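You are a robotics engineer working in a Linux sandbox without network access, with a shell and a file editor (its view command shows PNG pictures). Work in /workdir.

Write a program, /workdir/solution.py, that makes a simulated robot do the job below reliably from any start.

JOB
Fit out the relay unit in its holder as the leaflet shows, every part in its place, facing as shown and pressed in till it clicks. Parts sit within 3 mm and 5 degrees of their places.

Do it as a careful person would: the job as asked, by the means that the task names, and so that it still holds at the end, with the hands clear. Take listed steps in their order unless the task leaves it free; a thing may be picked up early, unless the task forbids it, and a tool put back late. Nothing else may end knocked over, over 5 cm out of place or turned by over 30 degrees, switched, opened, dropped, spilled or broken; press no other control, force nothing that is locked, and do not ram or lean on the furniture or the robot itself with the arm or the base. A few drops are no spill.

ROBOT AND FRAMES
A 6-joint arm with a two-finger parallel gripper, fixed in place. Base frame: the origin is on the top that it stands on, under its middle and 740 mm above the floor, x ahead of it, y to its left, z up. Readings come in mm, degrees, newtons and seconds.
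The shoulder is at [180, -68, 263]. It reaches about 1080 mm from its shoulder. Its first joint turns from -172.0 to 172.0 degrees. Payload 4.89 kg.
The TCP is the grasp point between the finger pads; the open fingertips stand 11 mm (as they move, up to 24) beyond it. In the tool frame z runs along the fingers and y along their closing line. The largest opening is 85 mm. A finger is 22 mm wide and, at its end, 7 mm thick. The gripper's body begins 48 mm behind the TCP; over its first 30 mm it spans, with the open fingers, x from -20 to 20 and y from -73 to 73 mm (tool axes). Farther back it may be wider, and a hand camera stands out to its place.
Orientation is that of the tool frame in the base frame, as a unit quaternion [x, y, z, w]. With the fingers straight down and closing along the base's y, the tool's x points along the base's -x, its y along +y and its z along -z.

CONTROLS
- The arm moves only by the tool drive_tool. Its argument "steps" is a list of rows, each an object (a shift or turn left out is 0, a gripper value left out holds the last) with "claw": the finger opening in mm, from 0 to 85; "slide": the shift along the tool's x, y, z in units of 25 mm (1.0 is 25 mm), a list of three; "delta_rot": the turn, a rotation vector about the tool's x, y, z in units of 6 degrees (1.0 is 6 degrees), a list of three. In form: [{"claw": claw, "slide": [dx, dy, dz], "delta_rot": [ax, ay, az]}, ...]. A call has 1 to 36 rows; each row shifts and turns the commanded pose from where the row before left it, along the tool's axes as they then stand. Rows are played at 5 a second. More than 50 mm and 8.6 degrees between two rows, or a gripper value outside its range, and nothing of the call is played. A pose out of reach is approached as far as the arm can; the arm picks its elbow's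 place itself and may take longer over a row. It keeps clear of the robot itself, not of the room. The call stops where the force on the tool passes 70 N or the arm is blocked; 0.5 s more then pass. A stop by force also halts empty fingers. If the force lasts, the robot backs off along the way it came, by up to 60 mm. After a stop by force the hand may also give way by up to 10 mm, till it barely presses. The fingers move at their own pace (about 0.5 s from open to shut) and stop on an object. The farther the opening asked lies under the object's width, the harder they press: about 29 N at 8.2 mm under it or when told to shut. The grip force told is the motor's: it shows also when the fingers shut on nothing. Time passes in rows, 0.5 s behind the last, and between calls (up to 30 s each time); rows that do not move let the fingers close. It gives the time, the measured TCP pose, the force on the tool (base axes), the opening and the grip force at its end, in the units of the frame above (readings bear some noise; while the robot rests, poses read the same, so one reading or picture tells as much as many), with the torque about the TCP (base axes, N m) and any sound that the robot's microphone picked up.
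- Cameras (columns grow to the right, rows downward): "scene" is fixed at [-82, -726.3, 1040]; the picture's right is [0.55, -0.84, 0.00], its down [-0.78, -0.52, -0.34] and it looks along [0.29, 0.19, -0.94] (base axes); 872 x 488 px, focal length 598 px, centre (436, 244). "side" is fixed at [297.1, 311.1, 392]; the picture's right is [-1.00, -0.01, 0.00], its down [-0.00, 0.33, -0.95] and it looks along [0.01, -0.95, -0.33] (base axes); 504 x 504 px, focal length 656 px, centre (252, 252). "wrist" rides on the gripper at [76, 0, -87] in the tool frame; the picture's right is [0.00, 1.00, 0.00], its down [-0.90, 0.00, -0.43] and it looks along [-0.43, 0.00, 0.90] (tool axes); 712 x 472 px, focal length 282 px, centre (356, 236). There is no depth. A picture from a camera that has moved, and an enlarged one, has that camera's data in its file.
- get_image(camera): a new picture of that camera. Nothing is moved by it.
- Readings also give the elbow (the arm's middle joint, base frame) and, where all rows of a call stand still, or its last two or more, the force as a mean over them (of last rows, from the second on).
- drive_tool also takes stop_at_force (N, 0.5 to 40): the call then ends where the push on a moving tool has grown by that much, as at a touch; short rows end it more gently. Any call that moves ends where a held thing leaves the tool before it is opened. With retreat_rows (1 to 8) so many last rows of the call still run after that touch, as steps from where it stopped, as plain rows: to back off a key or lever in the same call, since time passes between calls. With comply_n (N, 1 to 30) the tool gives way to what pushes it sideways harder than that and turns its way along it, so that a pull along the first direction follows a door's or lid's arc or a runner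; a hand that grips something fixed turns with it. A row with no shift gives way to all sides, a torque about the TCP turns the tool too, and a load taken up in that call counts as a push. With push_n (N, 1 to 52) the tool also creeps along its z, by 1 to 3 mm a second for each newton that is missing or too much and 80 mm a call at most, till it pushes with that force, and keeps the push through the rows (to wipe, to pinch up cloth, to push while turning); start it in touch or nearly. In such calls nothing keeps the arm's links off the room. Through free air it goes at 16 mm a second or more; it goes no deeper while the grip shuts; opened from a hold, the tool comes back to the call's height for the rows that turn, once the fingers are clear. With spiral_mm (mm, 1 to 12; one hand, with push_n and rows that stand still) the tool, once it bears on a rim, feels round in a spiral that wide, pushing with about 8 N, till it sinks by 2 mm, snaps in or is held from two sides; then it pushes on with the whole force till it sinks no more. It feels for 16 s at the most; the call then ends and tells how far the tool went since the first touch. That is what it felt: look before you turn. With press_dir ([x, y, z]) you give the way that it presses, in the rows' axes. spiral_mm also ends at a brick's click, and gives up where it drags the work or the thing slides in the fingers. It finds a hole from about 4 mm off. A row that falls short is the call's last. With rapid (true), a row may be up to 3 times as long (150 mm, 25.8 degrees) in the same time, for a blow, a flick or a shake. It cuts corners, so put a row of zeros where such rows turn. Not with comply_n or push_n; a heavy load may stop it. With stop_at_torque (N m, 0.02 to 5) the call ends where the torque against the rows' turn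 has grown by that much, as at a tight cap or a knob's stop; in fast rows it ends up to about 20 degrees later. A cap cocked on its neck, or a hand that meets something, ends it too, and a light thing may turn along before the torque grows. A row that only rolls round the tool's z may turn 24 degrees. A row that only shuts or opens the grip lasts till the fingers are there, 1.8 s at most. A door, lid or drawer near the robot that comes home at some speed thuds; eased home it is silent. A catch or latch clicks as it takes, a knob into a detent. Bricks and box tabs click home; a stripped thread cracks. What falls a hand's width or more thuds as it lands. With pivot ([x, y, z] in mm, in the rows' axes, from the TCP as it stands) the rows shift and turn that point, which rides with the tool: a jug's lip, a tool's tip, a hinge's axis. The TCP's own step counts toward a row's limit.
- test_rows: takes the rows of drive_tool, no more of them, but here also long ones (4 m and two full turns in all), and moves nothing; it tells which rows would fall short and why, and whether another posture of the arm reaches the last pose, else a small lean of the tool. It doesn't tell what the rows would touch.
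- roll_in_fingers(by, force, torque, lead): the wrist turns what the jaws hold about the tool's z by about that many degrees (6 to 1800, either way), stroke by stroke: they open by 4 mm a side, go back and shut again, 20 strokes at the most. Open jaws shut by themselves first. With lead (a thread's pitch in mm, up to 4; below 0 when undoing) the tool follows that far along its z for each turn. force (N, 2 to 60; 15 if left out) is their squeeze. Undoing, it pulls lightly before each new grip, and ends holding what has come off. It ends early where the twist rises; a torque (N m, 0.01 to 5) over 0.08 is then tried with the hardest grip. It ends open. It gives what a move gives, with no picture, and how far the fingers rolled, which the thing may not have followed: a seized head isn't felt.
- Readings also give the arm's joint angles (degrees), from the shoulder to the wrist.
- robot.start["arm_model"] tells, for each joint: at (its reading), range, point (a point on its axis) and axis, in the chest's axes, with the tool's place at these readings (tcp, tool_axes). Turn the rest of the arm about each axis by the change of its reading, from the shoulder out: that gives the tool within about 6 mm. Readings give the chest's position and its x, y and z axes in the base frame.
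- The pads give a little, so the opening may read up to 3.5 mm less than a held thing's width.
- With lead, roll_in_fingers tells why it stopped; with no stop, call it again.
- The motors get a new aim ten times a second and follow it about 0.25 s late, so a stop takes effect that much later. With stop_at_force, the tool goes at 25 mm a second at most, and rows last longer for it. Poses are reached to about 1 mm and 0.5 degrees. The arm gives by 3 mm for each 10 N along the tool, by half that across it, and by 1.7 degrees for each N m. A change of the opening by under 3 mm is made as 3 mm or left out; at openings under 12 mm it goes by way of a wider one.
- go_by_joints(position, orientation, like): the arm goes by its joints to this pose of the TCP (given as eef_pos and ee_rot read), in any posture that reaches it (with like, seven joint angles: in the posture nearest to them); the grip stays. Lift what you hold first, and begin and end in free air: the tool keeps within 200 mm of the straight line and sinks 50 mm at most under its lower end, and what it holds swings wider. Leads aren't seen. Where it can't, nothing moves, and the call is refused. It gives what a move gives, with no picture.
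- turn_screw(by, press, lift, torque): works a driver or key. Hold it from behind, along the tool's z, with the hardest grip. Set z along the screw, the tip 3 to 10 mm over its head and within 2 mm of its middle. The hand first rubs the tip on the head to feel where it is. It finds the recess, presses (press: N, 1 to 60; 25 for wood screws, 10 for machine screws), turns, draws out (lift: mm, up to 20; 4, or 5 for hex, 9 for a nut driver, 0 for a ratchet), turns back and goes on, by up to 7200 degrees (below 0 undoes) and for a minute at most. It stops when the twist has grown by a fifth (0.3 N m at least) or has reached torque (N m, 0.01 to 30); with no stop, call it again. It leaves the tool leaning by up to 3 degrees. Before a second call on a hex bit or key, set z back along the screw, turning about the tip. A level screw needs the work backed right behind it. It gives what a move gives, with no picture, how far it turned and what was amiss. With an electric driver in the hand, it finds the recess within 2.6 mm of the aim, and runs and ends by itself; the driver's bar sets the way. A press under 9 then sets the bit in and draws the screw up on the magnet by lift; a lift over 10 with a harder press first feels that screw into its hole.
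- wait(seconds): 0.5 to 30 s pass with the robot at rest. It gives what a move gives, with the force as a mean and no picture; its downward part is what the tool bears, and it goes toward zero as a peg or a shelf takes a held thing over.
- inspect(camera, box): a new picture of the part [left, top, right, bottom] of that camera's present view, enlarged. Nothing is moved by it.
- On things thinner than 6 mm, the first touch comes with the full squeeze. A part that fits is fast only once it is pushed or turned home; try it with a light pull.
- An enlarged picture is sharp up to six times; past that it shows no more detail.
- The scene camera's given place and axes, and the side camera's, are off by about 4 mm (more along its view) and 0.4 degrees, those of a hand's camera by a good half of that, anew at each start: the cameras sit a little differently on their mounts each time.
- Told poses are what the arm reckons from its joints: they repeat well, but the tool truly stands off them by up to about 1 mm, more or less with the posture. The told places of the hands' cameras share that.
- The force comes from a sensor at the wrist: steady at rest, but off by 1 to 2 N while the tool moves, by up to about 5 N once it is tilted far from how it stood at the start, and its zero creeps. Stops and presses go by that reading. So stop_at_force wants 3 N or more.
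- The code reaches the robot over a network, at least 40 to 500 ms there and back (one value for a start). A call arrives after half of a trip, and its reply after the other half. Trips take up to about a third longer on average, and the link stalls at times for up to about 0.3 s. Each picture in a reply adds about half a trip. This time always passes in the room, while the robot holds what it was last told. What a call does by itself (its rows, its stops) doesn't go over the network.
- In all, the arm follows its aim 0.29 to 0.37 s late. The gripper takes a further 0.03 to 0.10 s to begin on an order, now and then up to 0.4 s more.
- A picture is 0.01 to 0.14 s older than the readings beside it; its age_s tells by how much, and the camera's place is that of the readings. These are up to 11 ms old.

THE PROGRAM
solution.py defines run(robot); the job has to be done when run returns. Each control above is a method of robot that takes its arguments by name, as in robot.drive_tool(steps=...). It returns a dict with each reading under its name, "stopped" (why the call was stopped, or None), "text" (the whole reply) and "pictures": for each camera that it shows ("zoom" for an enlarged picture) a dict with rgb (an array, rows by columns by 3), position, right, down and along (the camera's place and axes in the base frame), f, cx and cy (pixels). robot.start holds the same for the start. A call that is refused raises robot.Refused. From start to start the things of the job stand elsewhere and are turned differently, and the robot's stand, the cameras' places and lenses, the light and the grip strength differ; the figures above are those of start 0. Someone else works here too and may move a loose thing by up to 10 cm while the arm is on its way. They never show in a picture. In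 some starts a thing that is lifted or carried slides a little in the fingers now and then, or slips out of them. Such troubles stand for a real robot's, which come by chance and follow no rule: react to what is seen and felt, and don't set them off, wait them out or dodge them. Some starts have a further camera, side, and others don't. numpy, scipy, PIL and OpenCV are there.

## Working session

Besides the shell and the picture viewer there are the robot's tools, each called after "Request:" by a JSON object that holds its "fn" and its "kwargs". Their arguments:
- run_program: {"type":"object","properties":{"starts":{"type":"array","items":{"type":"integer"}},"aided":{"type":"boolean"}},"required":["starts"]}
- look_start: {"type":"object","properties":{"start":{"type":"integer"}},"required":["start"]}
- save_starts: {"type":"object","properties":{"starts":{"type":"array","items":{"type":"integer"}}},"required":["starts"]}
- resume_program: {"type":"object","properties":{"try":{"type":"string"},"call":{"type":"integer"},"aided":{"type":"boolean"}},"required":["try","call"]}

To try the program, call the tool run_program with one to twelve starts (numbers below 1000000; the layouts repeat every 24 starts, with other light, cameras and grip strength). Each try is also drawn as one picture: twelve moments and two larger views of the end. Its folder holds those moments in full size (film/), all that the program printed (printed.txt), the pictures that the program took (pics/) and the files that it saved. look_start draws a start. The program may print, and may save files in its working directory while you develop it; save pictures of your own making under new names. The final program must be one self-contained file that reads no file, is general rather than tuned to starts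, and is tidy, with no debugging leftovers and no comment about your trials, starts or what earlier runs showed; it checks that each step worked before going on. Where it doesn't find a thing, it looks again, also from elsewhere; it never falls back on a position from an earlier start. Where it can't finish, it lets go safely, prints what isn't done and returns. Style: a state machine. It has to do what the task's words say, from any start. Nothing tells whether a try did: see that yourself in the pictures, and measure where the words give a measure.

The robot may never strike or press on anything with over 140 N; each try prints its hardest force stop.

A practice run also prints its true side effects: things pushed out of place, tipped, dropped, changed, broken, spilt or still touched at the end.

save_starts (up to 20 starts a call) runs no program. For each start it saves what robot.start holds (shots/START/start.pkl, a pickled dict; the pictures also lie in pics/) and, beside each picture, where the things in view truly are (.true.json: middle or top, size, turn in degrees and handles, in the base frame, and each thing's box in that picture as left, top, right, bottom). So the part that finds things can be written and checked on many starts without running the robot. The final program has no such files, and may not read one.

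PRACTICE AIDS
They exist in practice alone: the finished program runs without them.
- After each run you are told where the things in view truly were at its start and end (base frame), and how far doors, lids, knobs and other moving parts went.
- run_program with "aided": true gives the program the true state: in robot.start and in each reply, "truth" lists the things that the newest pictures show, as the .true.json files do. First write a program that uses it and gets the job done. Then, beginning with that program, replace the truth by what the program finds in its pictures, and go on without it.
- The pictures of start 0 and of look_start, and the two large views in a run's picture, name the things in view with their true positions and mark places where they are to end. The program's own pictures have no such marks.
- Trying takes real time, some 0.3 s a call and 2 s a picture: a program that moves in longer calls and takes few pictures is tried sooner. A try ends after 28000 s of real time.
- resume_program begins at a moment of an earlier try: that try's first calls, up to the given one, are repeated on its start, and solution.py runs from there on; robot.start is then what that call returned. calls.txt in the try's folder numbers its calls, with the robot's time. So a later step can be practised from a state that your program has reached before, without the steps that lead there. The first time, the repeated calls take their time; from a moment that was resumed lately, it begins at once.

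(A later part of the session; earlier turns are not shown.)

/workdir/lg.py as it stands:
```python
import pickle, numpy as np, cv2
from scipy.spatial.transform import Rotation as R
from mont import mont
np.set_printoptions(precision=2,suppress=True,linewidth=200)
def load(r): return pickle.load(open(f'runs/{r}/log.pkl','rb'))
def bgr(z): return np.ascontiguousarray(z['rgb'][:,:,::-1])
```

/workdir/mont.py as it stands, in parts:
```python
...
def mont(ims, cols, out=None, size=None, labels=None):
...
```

View /workdir/v/a.png

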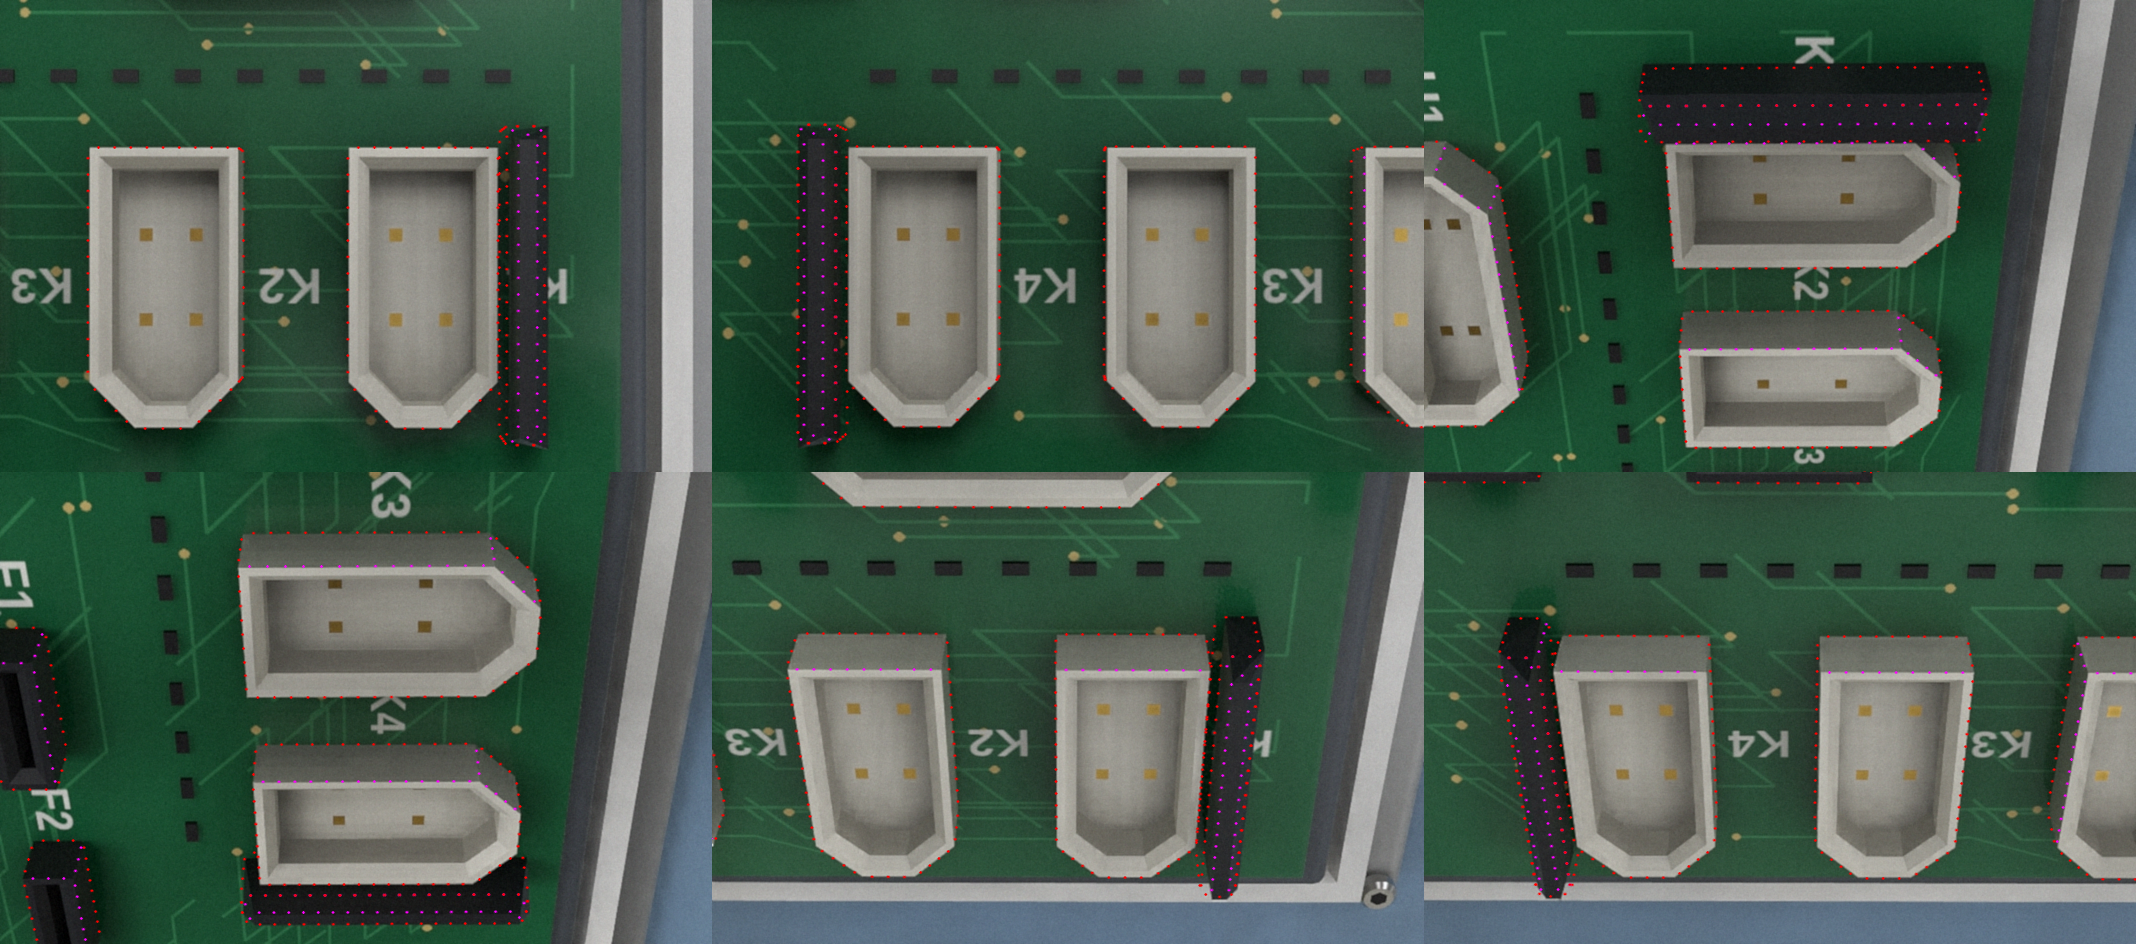

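```bash
cd /workdir && ls && cat src/a_geometry.py && cat fitdims.py && cat fitboard.py
```

```text
ba.pkl
ba.py
ba2.py
base_explore.py
board.pkl
dots.pkl
fitboard.py
fitdims.py
lg.py
m0.npy
mont.py
pics
runs
shots
solution.py
src
start0
t1.py
t2.py
t3.py
t4.py
v
import cv2
import numpy as np
from scipy.spatial.transform import Rotation


# --------------------------------------------------------------------------------------
# Poses (4 x 4 matrices; mm and degrees)
# --------------------------------------------------------------------------------------

UP = np.array([0.0, 0.0, 1.0])


def turn(vector):
    return Rotation.from_rotvec(np.asarray(vector, float), degrees=True).as_matrix()


def turn_of(matrix):
    return Rotation.from_matrix(matrix[:3, :3]).as_rotvec(degrees=True)


def pose(place=(0, 0, 0), axes=None):
    result = np.eye(4)
    result[:3, 3] = place
    if axes is not None:
        result[:3, :3] = axes
    return result


def flat_pose(x, y, z, yaw):
    return pose((x, y, z), turn((0, 0, yaw)))


def inverse(frame):
    return pose(-frame[:3, :3].T @ frame[:3, 3], frame[:3, :3].T)


def carry(frame, points):
    return np.asarray(points, float) @ frame[:3, :3].T + frame[:3, 3]


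def shifted(frame, by):
    return pose(frame[:3, 3] + by, frame[:3, :3])


def nudged(frame, step):
    """The frame shifted by step[:3] and turned about its origin by step[3:] (outer axes)."""
    return pose(frame[:3, 3] + step[:3], turn(step[3:]) @ frame[:3, :3])


def unit(vectors):
    vectors = np.asarray(vectors, float)
    return vectors / np.maximum(np.linalg.norm(vectors, axis=-1, keepdims=True), 1e-9)


def heading(vector):
    return np.degrees(np.arctan2(vector[1], vector[0]))


def wrapped(angle):
    return (angle + 180.0) % 360.0 - 180.0


def apart(a, b):
    """Distance and angle between two poses."""
    return np.linalg.norm(a[:3, 3] - b[:3, 3]), np.linalg.norm(turn_of(inverse(a) @ b))


# --------------------------------------------------------------------------------------
# Shapes: unions of convex solids, with the edges and faces that a camera sees of them
# --------------------------------------------------------------------------------------

def rectangle(width, depth, x=0.0, y=0.0):
    return np.array([(-1, -1), (1, -1), (1, 1), (-1, 1)]) * (width / 2, depth / 2) + (x, y)


def keyed(width, depth, cut, x=0.0, y=0.0):
    """A rectangle with its two rear corners cut off."""
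    w, d = width / 2, depth / 2
    outline = [(-w, -d), (w, -d), (w, d - cut), (w - cut, d), (cut - w, d), (-w, d - cut)]
    return np.array(outline) + (x, y)


def circle(diameter, x=0.0, y=0.0, corners=24):
    angles = np.arange(corners) * 2 * np.pi / corners
    return np.c_[np.cos(angles), np.sin(angles)] * diameter / 2 + (x, y)


class Solid:
    """An upright convex prism; fillet is the radius of its edges."""

    def __init__(self, outline, bottom, top, paint, fillet=0.0, top_outline=None):
        n = len(outline)
        upper = outline if top_outline is None else top_outline
        self.paint, self.fillet = paint, fillet
        self.corners = np.r_[np.c_[outline, np.full(n, bottom)], np.c_[upper, np.full(n, top)]]
        self.faces = [list(range(n))[::-1], list(range(n, 2 * n))]
        self.faces += [[i, (i + 1) % n, n + (i + 1) % n, n + i] for i in range(n)]
        rings = [self.corners[face] for face in self.faces]
        self.normals = unit([np.cross(r[1] - r[0], r[2] - r[1]) for r in rings])
        self.offsets = np.array([normal @ r[0] for normal, r in zip(self.normals, rings)])
        self.edges = []
        for i in range(n):
            j = (i + 1) % n
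            self.edges += [(i, j, 0, 2 + i), (n + i, n + j, 1, 2 + i), (j, n + j, 2 + i, 2 + j)]

    def hides(self, eye, points, margin):
        """Which points lie behind this solid, grown by margin, as seen from eye."""
        start = self.normals @ eye - self.offsets - margin
        rate = (points - eye) @ self.normals.T
        rate = np.where(np.abs(rate) < 1e-9, 1e-9, rate)
        along = -start / rate
        enter = np.where(rate < 0, along, 0.0).max(axis=1)
        leave = np.where(rate > 0, along, 1.0).min(axis=1)
        return enter < np.minimum(leave, 1.0)


class Mark:
    """A flat patch on a face: a label, a hole, a screw head."""

    def __init__(self, corners, normal, paint):
        self.corners, self.normal, self.paint = np.array(corners, float), np.array(normal, float), paint


def top_mark(outline, z, paint):
    return Mark(np.c_[outline, np.full(len(outline), z)], UP, paint)


def front_mark(outline, y, paint):
    return Mark(np.c_[outline[:, 0], np.full(len(outline), y), outline[:, 1]], (0, -1, 0), paint)


class Shape:
    """Solids and marks, sampled along their edges."""

    def __init__(self, solids, marks=(), spacing=1.0, counts=None):
        self.solids, self.marks = list(solids), list(marks)
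        lines = []
        for number, solid in enumerate(self.solids):
            for i, j, a, b in solid.edges:
                lines.append((solid.corners[i], solid.corners[j], solid.normals[a], solid.normals[b],
                              solid.fillet, number))
        for mark in self.marks:
            for a, b in zip(mark.corners, np.roll(mark.corners, -1, axis=0)):
                lines.append((a, b, mark.normal, mark.normal, 0.0, -1))
        rows = []
        self.counts = counts or [max(1, int(np.linalg.norm(l[1] - l[0]) / spacing)) for l in lines]
        for number, ((a, b, n1, n2, fillet, owner), count) in enumerate(zip(lines, self.counts)):
            length = np.linalg.norm(b - a)
            rim = min(0.5, (fillet + 0.3) / length)
            for t in rim + (1 - 2 * rim) * (np.arange(count) + 0.5) / count:
                rows.append(np.r_[a + (b - a) * t, (b - a) / length, n1, n2, fillet, owner, number])
        rows = np.array(rows)
        self.points, self.runs, self.left, self.right = (rows[:, k:k + 3] for k in (0, 3, 6, 9))
        self.fillets, self.owners, self.lines = rows[:, 12], rows[:, 13].astype(int), rows[:, 14].astype(int)
        self.bend = np.sum(self.left * self.right, axis=1)

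    def hidden(self, eye, points, owners):
        result = np.zeros(len(points), bool)
        for number, solid in enumerate(self.solids):
            result |= solid.hides(eye, points, -0.04) & (owners != number)
        return result

    def seen_edges(self, eye):
        """Index, place and 'is on the outline' of the edge samples that show from eye."""
        sight = unit(eye - self.points)
        left, right = np.sum(sight * self.left, axis=1), np.sum(sight * self.right, axis=1)
        outline = (left > 0) != (right > 0)
        crease = (np.minimum(left, right) > 0.12) & (self.bend < 0.9)
        mark = (self.owners < 0) & (left > 0.25)
        middle = unit(self.left + self.right)
        grazing = unit(np.cross(sight, self.runs))
        grazing *= np.sign(np.sum(grazing * middle, axis=1))[:, None]
        core = self.points - self.fillets[:, None] * (self.left + self.right) / (1 + self.bend)[:, None]
        points = core + self.fillets[:, None] * np.where(outline[:, None], grazing, middle)
        index = np.flatnonzero(outline | crease | mark)
        index = index[~self.hidden(eye, self.points[index], self.owners[index])]
        return index, points[index], outline[index]
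from lg import *
import sys
exec(open('src/a_geometry.py').read())
from scipy.optimize import least_squares
from scipy.ndimage import map_coordinates
def campose(z,m):
    M=np.c_[z['right'],z['down'],z['along']]; U,_,V=np.linalg.svd(M)
    return pose(z['position'],U@V)@pose(m[:3],turn(m[3:6]))
def proj(z,C,P):
    d=carry(inverse(C),P); return d[:,:2]/d[:,2:]*z['f']+(z['cx'],z['cy'])
def prep(z):
    if 'im' not in z: z['im']=cv2.GaussianBlur(np.sqrt(z['rgb'].astype(np.float32)+4),(0,0),0.8)
    return z['im']
def measure(z,uv,tan,reach):
    nrm=np.c_[-tan[:,1],tan[:,0]]
    s=np.arange(-reach-2,reach+2.01,0.5); im=prep(z); prof=0
    for t in (-3,-1.5,0,1.5,3):
        p=uv[:,None]+nrm[:,None]*s[None,:,None]+tan[:,None]*t-0.5
        prof=prof+cv2.remap(im,p[...,0].astype(np.float32),p[...,1].astype(np.float32),cv2.INTER_LINEAR,borderMode=cv2.BORDER_REPLICATE)/5
    g=np.linalg.norm(prof[:,4:]-prof[:,:-4],axis=2); s=s[2:-2]
    peak=(g[:,1:-1]>=g[:,:-2])&(g[:,1:-1]>g[:,2:])
    val=np.where(peak,np.minimum(g[:,1:-1],1.5)*np.exp(-0.5*(s[1:-1]/(0.6*reach))**2),0)
    k=val.argmax(1)+1; i=np.arange(len(k))
    a,b,c=g[i,k-1],g[i,k],g[i,k+1]
    off=s[k]+0.25*(a-c)/np.minimum(a-2*b+c,-1e-6)
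    ok=(val.max(1)>0)&(b>0.25)&(uv[:,0]>5)&(uv[:,1]>5)&(uv[:,0]<707)&(uv[:,1]<467)
    return uv+nrm*off[:,None],nrm,np.where(ok,np.minimum(b,1),0)
def overlay(z,C,shape,T,color=(0,0,255),im=None,sc=1):
    im=cv2.resize(bgr(z),None,fx=sc,fy=sc,interpolation=cv2.INTER_CUBIC) if im is None else im
    idx,P,ol=shape.seen_edges(carry(inverse(T),C[:3,3]))
    for (u,v),o in zip(proj(z,C,carry(T,P))*sc,ol): cv2.circle(im,(int((u-.5)*16),int((v-.5)*16)),12,color if o else (255,0,255),-1,cv2.LINE_AA,4)
    return im
def fit(items,par,free,reaches,prior=3.0,verbose=True,cw=0.3):
    """items: list of (builder(par,counts)->shape, posefn(par)->T, views, mountfn(par))"""
    par=dict(par); p0=dict(par)
    for reach in reaches:
        obs=[]
        for b,pf,views,mf in items:
            sh=b(par,None); T=pf(par); O=[]
            for z in views:
                C=campose(z,mf(par,z)); eye=carry(inverse(T),C[:3,3])
                idx,P,ol=sh.seen_edges(eye); uv=proj(z,C,carry(T,P)); tan=unit(proj(z,C,carry(T,P+sh.runs[idx]*.1))-uv)
                sc=z['f']/np.linalg.norm(eye-P,axis=1).mean()
                q,n,w=measure(z,uv,tan,max(2,reach*sc)); w=w*np.where(ol|(sh.owners[idx]<0)|(sh.fillets[idx]==0),1,cw)
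                O.append((idx,P-sh.points[idx],q,n,w,sc))
            obs.append((sh.counts,O))
        def res(x):
            pp=dict(par); pp.update(zip(free,x)); out=[]
            for (b,pf,views,mf),(cn,O) in zip(items,obs):
                sh=b(pp,cn); T=pf(pp)
                for z,(idx,dP,q,n,w,sc) in zip(views,O):
                    out.append(((proj(z,campose(z,mf(pp,z)),carry(T,sh.points[idx]+dP))-q)*n).sum(1)/sc)
            return np.concatenate(out)
        W=np.concatenate([o[4] for _,O in obs for o in O])
        x=np.array([par[k] for k in free],float); r=res(x)
        J=np.array([(res(x+np.eye(len(x))[i]*0.01)-r)/0.01 for i in range(len(x))]).T
        dx=np.zeros(len(x)); pr=np.array([0.1 if k[0]=='_' else prior for k in free]); x0=np.array([p0[k] for k in free])
        for it in range(8):
            e=r+J@dx; w=W/(1+(e/(0.25*reach))**2)/0.3**2
            H=J.T@(J*w[:,None])+np.diag(1/pr**2); dx=-np.linalg.solve(H,J.T@(w*r)+(x-x0)/pr**2)
        par.update(zip(free,x+dx))
        if verbose: print('reach',reach,'n',(W>0).sum(),'med',np.median(abs(e[W>0])).round(3),'step',abs(dx).max().round(2))
    return par
from fitdims import *
L,X,m=pickle.load(open('ba.pkl','rb'))
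par=dict(x=273.1,y=-600,yaw=-90,m0=m[0],m1=m[1],m2=m[2],m3=m[3],m4=m[4],m5=m[5],pcb=19.5,
 kz=26.7,kw=18.3,kd=34.4,kc=5.6,kv=37.2,k1=-80,k2=-48,k3=-16,k4=16,
 uz=26,uw=41.6,ud=16,uc=5.6,uu=-64,uv=-10,
 hz=25,hw=31.6,hd=23.6,hu=76,hv=37.2,
 bz=26,bw=22,bu=82,bv=-8.8,
 xz=26.5,xw=36.6,xd=16.6,xc=5.6,x1=-75,x2=-20,xv=-45.8,
 sz=26.5,sw=22.6,sd=16.6,sc=5.6,su=60,sv=-45.8,
 fz=26,fw=19.6,fd=7,f1=-2,f2=34,fv=-8.8,
 rz=31,rw=4.5,rd=39,r1=-93,r2=29,rv=37.2,rtw=2,rtd=36,rm=28)
def board(p,counts):
    S=[Solid(keyed(p['kw'],p['kd'],p['kc'],p['k%d'%i],p['kv']),p['pcb'],p['kz'],'w') for i in (1,2,3,4)]
    S+=[Solid(keyed(p['uw'],p['ud'],p['uc'],p['uu'],p['uv']),p['pcb'],p['uz'],'w'),Solid(rectangle(p['hw'],p['hd'],p['hu'],p['hv']),p['pcb'],p['hz'],'w'),
        Solid(circle(p['bw'],p['bu'],p['bv'],12),p['pcb'],p['bz'],'w'),Solid(keyed(p['sw'],p['sd'],p['sc'],p['su'],p['sv']),p['pcb'],p['sz'],'w')]
    S+=[Solid(keyed(p['xw'],p['xd'],p['xc'],p['x%d'%i],p['xv']),p['pcb'],p['xz'],'g') for i in (1,2)]
    S+=[Solid(rectangle(p['fw'],p['fd'],p['f%d'%i],p['fv']),p['pcb'],p['fz'],'k') for i in (1,2)]
    S+=[Solid(rectangle(p['rw'],p['rd'],p['r%d'%i],p['rv']),p['pcb'],p['rm'],'k') for i in (1,2)]
    S+=[Solid(rectangle(p['rw'],p['rd'],p['r%d'%i],p['rv']),p['rm'],p['rz'],'k',0,rectangle(p['rtw'],p['rtd'],p['r%d'%i],p['rv'])) for i in (1,2)]
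    return Shape(S,spacing=2.0,counts=counts)
pf=lambda p: flat_pose(p['x'],p['y'],0,p['yaw'])
for i,z in enumerate(L): z['i']=i; par.update({f'_{i}{k}':0 for k in 'xyz'})
mf=lambda p,z: np.array([p['m%d'%i] for i in range(6)])+[p[f"_{z['i']}x"],p[f"_{z['i']}y"],p[f"_{z['i']}z"],0,0,0]
if __name__=='__main__':
    free=[k for k in par if k not in('x','y','pcb') and k[0] not in 'm_']
    par=fit([(board,pf,L,mf)],par,free,[1.2,0.8,0.6,0.5,0.4])
    print({k:round(float(v),2) for k,v in par.items() if k[0]!='_'}); pickle.dump(par,open('board.pkl','wb'))
    mont([overlay(z,campose(z,mf(par,z)),board(par,None),pf(par)) for z in (L[12],L[14],L[18],L[20],L[24],L[26])],3,'v/a.png')
```

```bash
cd /workdir && cat base_explore.py lg.py mont.py && ls runs shots/0 shots/0/pics && cat shots/0/pics/000_scene.true.json | head -c 5000
```

```text
import numpy as np, pickle, time
from scipy.spatial.transform import Rotation as R
np.set_printoptions(precision=2,suppress=True,linewidth=200)
def Rz(d): return R.from_euler('z',d,degrees=True).as_matrix()
DOWN=np.diag([-1.,1,-1])
def tool(yaw,pitch=0): return Rz(yaw)@DOWN@R.from_euler('y',pitch,degrees=True).as_matrix()
class Arm:
    def __init__(s,robot):
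        s.r=robot; s.take(robot.start); s.cp=s.p.copy(); s.cR=s.R.copy(); s.log=[]
    def take(s,o):
        s.o=o
        if 'eef_pos' in o:
            s.p=np.array(o['eef_pos'],float); s.R=R.from_quat(o['ee_rot']).as_matrix()
        return o
    def rows(s,p,Rm,step=45,claw=None):
        p0=s.cp; R0=s.cR
        def split(M):
            y=np.degrees(np.arctan2(-M[0,1],M[1,1])); y=(y+265)%360-265
            return y,R.from_matrix(tool(y).T@M).as_rotvec(degrees=True)
        y0,t0=split(R0); y1,t1=split(Rm); d=np.array(p)-p0
        n=int(max(1,np.ceil(np.linalg.norm(d)/step),np.ceil((abs(y1-y0)+np.linalg.norm(t1-t0))/8)))
        Rs=[tool(y0+(y1-y0)*i/n)@R.from_rotvec(t0+(t1-t0)*i/n,degrees=True).as_matrix() for i in range(n+1)]
        out=[]
        for i in range(n):
            row={'slide':(Rs[i].T@d/n/25).tolist(),'delta_rot':(R.from_matrix(Rs[i].T@Rs[i+1]).as_rotvec(degrees=True)/6).tolist()}
            if claw is not None: row['claw']=float(claw)
            out.append(row)
        s.cp=np.array(p,float); s.cR=Rm.copy()
        return out
    def go(s,p,Rm,claw=None,step=45,still=2,**kw):
        rows=s.rows(p,Rm,step,claw)+[{'slide':[0,0,0]}]*still
        t=time.time()
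        while rows:
            o=s.take(s.r.drive_tool(steps=rows[:36],**kw)); rows=rows[36:]
        e=R.from_matrix(s.R@Rm.T).as_rotvec(degrees=True)
        print('go',np.round(p,1),'err',(s.p-p).round(2),e.round(2),'F',o['force'],'op',o['opening'],o['gripper_force'],o['stopped'],'t',o['t'],'real %.1f'%(time.time()-t))
        if o['stopped'] or np.linalg.norm(s.p-p)>3.5 or np.linalg.norm(e)>2: print(o['text']); s.cp=s.p.copy(); s.cR=s.R.copy(); o['short']=True
        return o
    def cam(s):
        a=np.radians(25.5); N=np.array([[0,1,0],[-np.cos(a),0,-np.sin(a)],[-np.sin(a),0,np.cos(a)]]).T
        M=s.R@N
        return dict(position=s.p+s.R@[75.5,0,-86.8],right=M[:,0],down=M[:,1],along=M[:,2],f=282.2,cx=356,cy=236)
    def shot(s,P=None,half=None,tag=None):
        if half:
            c=s.cam(); P=np.array(P,float)
            u,v=project(c,P)[0]; w=max(60,half*c['f']/np.dot(P-c['position'],c['along'])); h=w*472/712
            z=s.r.inspect(camera='wrist',box=[int(max(0,u-w)),int(max(0,v-h)),int(min(712,u+w)),int(min(472,v+h))])['pictures']['zoom']
        else: z=s.r.get_image(camera='wrist')['pictures']['wrist']
        s.log.append(dict(z,p=s.p,R=s.R,cp=s.cp,cR=s.cR,tag=tag,opening=s.o['opening'],joints=s.o['joint angles']))
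        return z
    def save(s,name='log.pkl'): pickle.dump(s.log,open(name,'wb'))
def project(c,P):
    d=np.atleast_2d(P)-c['position']; z=d@c['along']
    return np.c_[c['cx']+c['f']*(d@c['right'])/z,c['cy']+c['f']*(d@c['down'])/z]
import pickle, numpy as np, cv2
from scipy.spatial.transform import Rotation as R
from mont import mont
np.set_printoptions(precision=2,suppress=True,linewidth=200)
def load(r): return pickle.load(open(f'runs/{r}/log.pkl','rb'))
def bgr(z): return np.ascontiguousarray(z['rgb'][:,:,::-1])
import sys, cv2, numpy as np
def mont(ims, cols, out=None, size=None, labels=None):
    ims=[cv2.imread(i) if isinstance(i,str) else i for i in ims]
    if size: ims=[cv2.resize(i,(size,int(i.shape[0]*size/i.shape[1])),interpolation=cv2.INTER_AREA if size<i.shape[1] else cv2.INTER_CUBIC) for i in ims]
    h=max(i.shape[0] for i in ims); w=max(i.shape[1] for i in ims)
    rows=(len(ims)+cols-1)//cols
    M=np.zeros((rows*h,cols*w,3),np.uint8)
    for k,i in enumerate(ims):
        if i.ndim==2: i=np.dstack([i]*3)
        M[k//cols*h:k//cols*h+i.shape[0],k%cols*w:k%cols*w+i.shape[1]]=i
        if labels: cv2.putText(M,str(labels[k]),(k%cols*w+4,k//cols*h+16),0,0.5,(0,255,255),1)
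    if out: cv2.imwrite(out,M)
    return M
if __name__=='__main__':
    import os
    mont(sys.argv[4:],int(sys.argv[2]),sys.argv[1],int(sys.argv[3]) or None,[os.path.basename(p)[:-4] for p in sys.argv[4:]])
runs:
003_start1
004_start1
005_start1
006_start1
007_start1
008_start0
009_start1

shots/0:
pics
start.pkl

shots/0/pics:
000_scene.json
000_scene.png
000_scene.true.json
000_side.json
000_side.png
000_side.true.json
000_wrist.json
000_wrist.png
000_wrist.true.json
{"time_s": 0.0, "things": [{"name": "power relay", "centre": [192.0, -288.0, 18.0], "size": [13.0, 29.0, 27.0], "yaw": -104.0, "tilt": 0, "foot_top_z": [4.0, 31.0], "box": [316, 186, 333, 204]}, {"name": "power relay", "centre": [222.0, -203.0, 18.0], "size": [13.0, 29.0, 27.0], "yaw": -120.0, "tilt": 0, "foot_top_z": [4.0, 31.0], "box": [290, 152, 308, 169]}, {"name": "power relay", "centre": [258.0, -311.0, 18.0], "size": [13.0, 29.0, 27.0], "yaw": -96.0, "tilt": 0, "foot_top_z": [4.0, 31.0], "box": [348, 166, 363, 185]}, {"name": "power relay", "centre": [288.0, -226.0, 18.0], "size": [13.0, 29.0, 27.0], "yaw": -115.0, "tilt": 0, "foot_top_z": [4.0, 31.0], "box": [321, 133, 338, 150]}, {"name": "blade fuse", "centre": [194.0, -823.0, 17.0], "size": [19.0, 5.0, 19.0], "yaw": -78.0, "tilt": 0, "foot_top_z": [7.0, 26.0], "box": [571, 348, 584, 356]}, {"name": "blade fuse", "centre": [204.0, -872.0, 17.0], "size": [19.0, 5.0, 19.0], "yaw": -78.0, "tilt": 0, "foot_top_z": [7.0, 26.0], "box": [599, 359, 612, 367]}, {"name": "terminal block", "centre": [247.0, -791.0, 16.0], "size": [31.0, 15.0, 24.0], "yaw": -70.0, "tilt": 0, "foot_top_z": [4.0, 28.0], "box": [565, 310, 586, 324]}, {"name": "terminal block", "centre": [265.0, -879.0, 16.0], "size": [31.0, 15.0, 24.0], "yaw": -84.0, "tilt": 0, "foot_top_z":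 [4.0, 28.0], "box": [615, 327, 638, 345]}, {"name": "supply block", "centre": [301.0, -780.0, 16.0], "size": [17.0, 15.0, 24.0], "yaw": -86.0, "tilt": 0, "foot_top_z": [4.0, 28.0], "box": [578, 282, 592, 295]}, {"name": "processor module", "centre": [318.0, -863.0, 13.0], "size": [44.0, 24.0, 18.0], "yaw": -73.0, "tilt": 0, "foot_top_z": [4.0, 22.0], "box": [617, 297, 644, 317]}, {"name": "heat sink", "centre": [351.0, -769.0, 17.0], "size": [30.0, 24.0, 26.0], "yaw": -66.0, "tilt": 0, "foot_top_z": [4.0, 30.0], "box": [583, 253, 604, 272]}, {"name": "buzzer", "centre": [369.0, -852.0, 14.0], "size": [23.0, 23.0, 19.0], "yaw": -78.0, "tilt": 0, "foot_top_z": [4.0, 23.0], "box": [632, 273, 647, 287]}, {"name": "relay guard", "centre": [346.0, -294.0, 21.0], "size": [132.0, 45.0, 33.0], "yaw": -108.0, "tilt": 0, "foot_top_z": [4.0, 37.0], "box": [346, 102, 406, 169]}]}
```

View /workdir/start0/pics/000_scene.png

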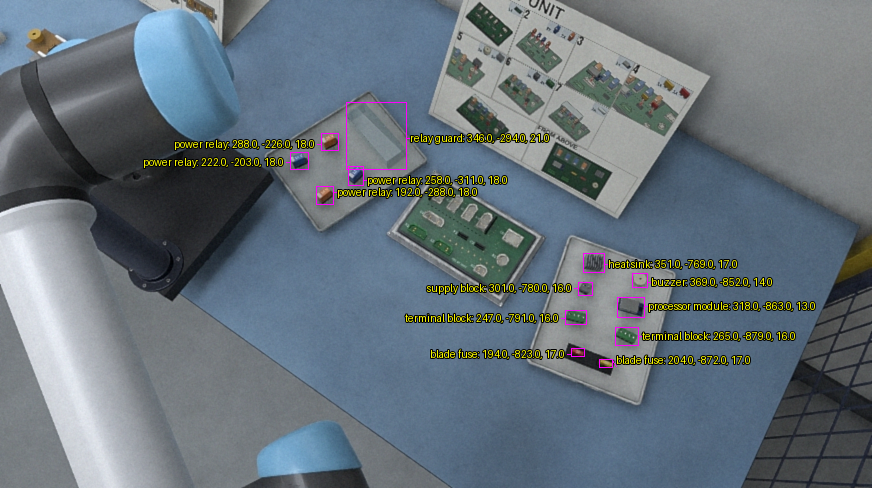

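```bash
cd /workdir && python3 -c "
from lg import *
L=load('008_start0')
for i,z in enumerate(L): print(i,z['tag'],z['p'],np.round(z['along'],2),round(z['f']),z['opening'])
mont([bgr(z) for z in L[:24]],6,'v/a.png',330,list(range(24)))
mont([bgr(z) for z in L[24:]],6,'v/b.png',330,list(range(24,len(L))))
"
```

```text
0 ('fuse', 194, -823, -78) [ 252.  -811.    99.8] [ 0.42  0.08 -0.9 ] 1674 85.3
1 ('fuseY', 204, -872, -78) [ 262.4 -859.7   99.4] [ 0.42  0.09 -0.9 ] 1674 85.3
2 ('term', 247, -791, -70) [ 303.1 -771.    99.7] [ 0.4   0.15 -0.9 ] 1665 85.3
3 ('supply', 301, -780, -86) [ 360.2 -776.3   99.2] [ 0.43  0.03 -0.9 ] 1674 85.3
4 ('proc', 318, -863, -73) [ 374.8 -845.6   98.9] [ 0.41  0.13 -0.9 ] 1674 85.3
5 ('sink', 351, -769, -66) [ 405.1 -745.1   99.1] [ 0.39  0.18 -0.9 ] 1674 85.3
6 ('buzzer', 369, -852, -78) [ 426.6 -840.5   99.5] [ 0.42  0.09 -0.9 ] 1674 85.3
7 ('buzzer', 369, -852, -78) [ 351.2 -856.3   81.6] [ 0.67  0.14 -0.73] 1665 85.3
8 ('sink', 351, -769, -66) [ 334.4 -776.6   81.2] [ 0.63  0.28 -0.72] 1674 85.3
9 ('proc', 318, -863, -73) [ 300.7 -869.1   81.5] [ 0.66  0.21 -0.73] 1674 85.3
10 ('supply', 301, -780, -86) [ 282.9 -781.8   81.3] [ 0.69  0.05 -0.72] 1665 85.3
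11 ('term', 247, -791, -70) [ 229.9 -798.    81.5] [ 0.65  0.23 -0.72] 1674 85.3
12 ('fuseY', 204, -872, -78) [ 186.5 -876.2   80.8] [ 0.67  0.15 -0.73] 1674 85.3
13 ('fuse', 194, -823, -78) [ 176.2 -827.3   81.5] [ 0.67  0.15 -0.73] 1665 85.3
14 ('guard', 346, -294, -108) [ 289.2 -276.1  126.2] [ 0.65 -0.21 -0.73] 961 85.3
15 ('relayB', 258, -311, -96) [ 219.3 -307.1  102.3] [ 0.69 -0.07 -0.72] 1674 85.3
16 ('fuse', 194, -823, -78) [ 187.5 -816.9   83.5] [ 0.49 -0.31 -0.81] 1674 85.3
17 ('fuseY', 204, -872, -78) [ 197.7 -866.    82.8] [ 0.49 -0.31 -0.81] 1665 85.3
18 ('term', 247, -791, -70) [ 239.6 -786.4   83.7] [ 0.53 -0.24 -0.81] 1665 85.3
19 ('supply', 301, -780, -86) [ 295.2 -773.4   83.4] [ 0.44 -0.38 -0.81] 1665 85.3
20 ('proc', 318, -863, -73) [ 311.4 -858.1   83.4] [ 0.51 -0.27 -0.81] 1665 85.3
21 ('sink', 351, -769, -66) [ 342.9 -764.9   83.3] [ 0.54 -0.2  -0.81] 1665 85.3
22 ('buzzer', 369, -852, -78) [ 362.  -845.9   83.5] [ 0.49 -0.31 -0.82] 1665 85.3
23 ('buzzer', 369, -852, -78) [ 366.5 -833.6   81.6] [ 0.15 -0.67 -0.73] 1665 85.3
24 ('sink', 351, -769, -66) [ 344.7 -751.4   82.3] [ 0.28 -0.62 -0.73] 1665 85.3
25 ('proc', 318, -863, -73) [ 314.  -844.    81.5] [ 0.21 -0.66 -0.73] 1674 85.3
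26 ('supply', 301, -780, -86) [ 301.1 -760.9   82.2] [ 0.05 -0.68 -0.73] 1674 85.3
27 ('term', 247, -791, -70) [ 242.  -773.1   81.3] [ 0.24 -0.64 -0.73] 1665 85.3
28 ('fuseY', 204, -872, -78) [ 201.3 -853.2   81. ] [ 0.14 -0.67 -0.73] 1665 85.3
29 ('fuse', 194, -823, -78) [ 191.4 -804.5   81.5] [ 0.15 -0.67 -0.73] 1665 85.3
30 ('guard', 346, -294, -108) [ 364.3 -235.8  128.3] [-0.21 -0.65 -0.73] 965 85.3
31 ('relayB', 258, -311, -96) [ 262.2 -271.   104.2] [-0.07 -0.68 -0.73] 1665 85.3
32 ('relayO', 192, -288, -104) [ 214.8 -275.   108.7] [-0.5  -0.3  -0.81] 1674 85.3
33 ('relayB', 258, -311, -96) [ 278.8 -294.3  108.5] [-0.45 -0.37 -0.81] 1665 85.3
34 ('guard', 346, -294, -108) [ 385.3 -273.6  134.9] [-0.52 -0.26 -0.81] 961 85.3
35 ('fuse', 194, -823, -78) [ 200.1 -815.8   86.6] [-0.31 -0.49 -0.81] 1665 85.3
36 ('fuseY', 204, -872, -78) [ 209.8 -864.5   86.1] [-0.31 -0.49 -0.81] 1674 85.3
37 ('term', 247, -791, -70) [ 252.2 -782.9   85.6] [-0.24 -0.53 -0.81] 1665 85.3
38 ('supply', 301, -780, -86) [ 307.9 -773.1   85.7] [-0.38 -0.44 -0.81] 1674 85.3
39 ('proc', 318, -863, -73) [ 322.9 -855.3   85.8] [-0.27 -0.51 -0.81] 1674 85.3
40 ('sink', 351, -769, -66) [ 355.7 -760.6   85.8] [-0.2  -0.54 -0.81] 1665 85.3
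41 ('buzzer', 369, -852, -78) [ 375.1 -844.4   85.5] [-0.31 -0.49 -0.81] 1674 85.3
42 ('buzzer', 369, -852, -78) [ 378.9 -850.    86. ] [-0.57 -0.12 -0.81] 1674 85.3
43 ('sink', 351, -769, -66) [ 360.6 -765.6   85.6] [-0.53 -0.24 -0.81] 1665 85.3
44 ('proc', 318, -863, -73) [ 327.6 -861.2   85.9] [-0.56 -0.17 -0.81] 1665 85.3
45 ('supply', 301, -780, -86) [ 311.1 -779.7   85.5] [-0.58 -0.04 -0.81] 1665 85.3
46 ('term', 247, -791, -70) [ 256.8 -788.1   85.7] [-0.55 -0.2  -0.81] 1665 85.3
47 ('fuseY', 204, -872, -78) [ 213.8 -870.2   86. ] [-0.57 -0.12 -0.81] 1665 85.3
48 ('fuse', 194, -823, -78) [ 203.6 -821.1   85.8] [-0.57 -0.12 -0.81] 1674 85.3
49 ('guard', 346, -294, -108) [ 387.7 -307.6  134.8] [-0.56  0.18 -0.81] 961 85.3
50 ('relayB', 258, -311, -96) [ 284.1 -314.3  108.4] [-0.58  0.06 -0.81] 1665 85.3
51 ('relayO', 192, -288, -104) [ 217.5 -294.6  108.4] [-0.56  0.14 -0.82] 1665 85.3
```

```bash
cd /workdir && python3 -c "
from lg import *
L=load('008_start0')
for n in ['fuse','fuseY','term','supply','proc','sink','buzzer']:
    I=[i for i,z in enumerate(L) if z['tag'][0]==n]
    mont([bgr(L[i]) for i in I],3,f'v/p_{n}.png',600,I)
I=[i for i,z in enumerate(L) if z['tag'][0][:5]=='relay']
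mont([bgr(L[i]) for i in I],3,f'v/p_relay.png',600,I)
I=[i for i,z in enumerate(L) if z['tag'][0][:5]=='guard']
mont([bgr(L[i]) for i in I],2,f'v/p_guard.png',712,I)
"
```

```text
(no output)
```

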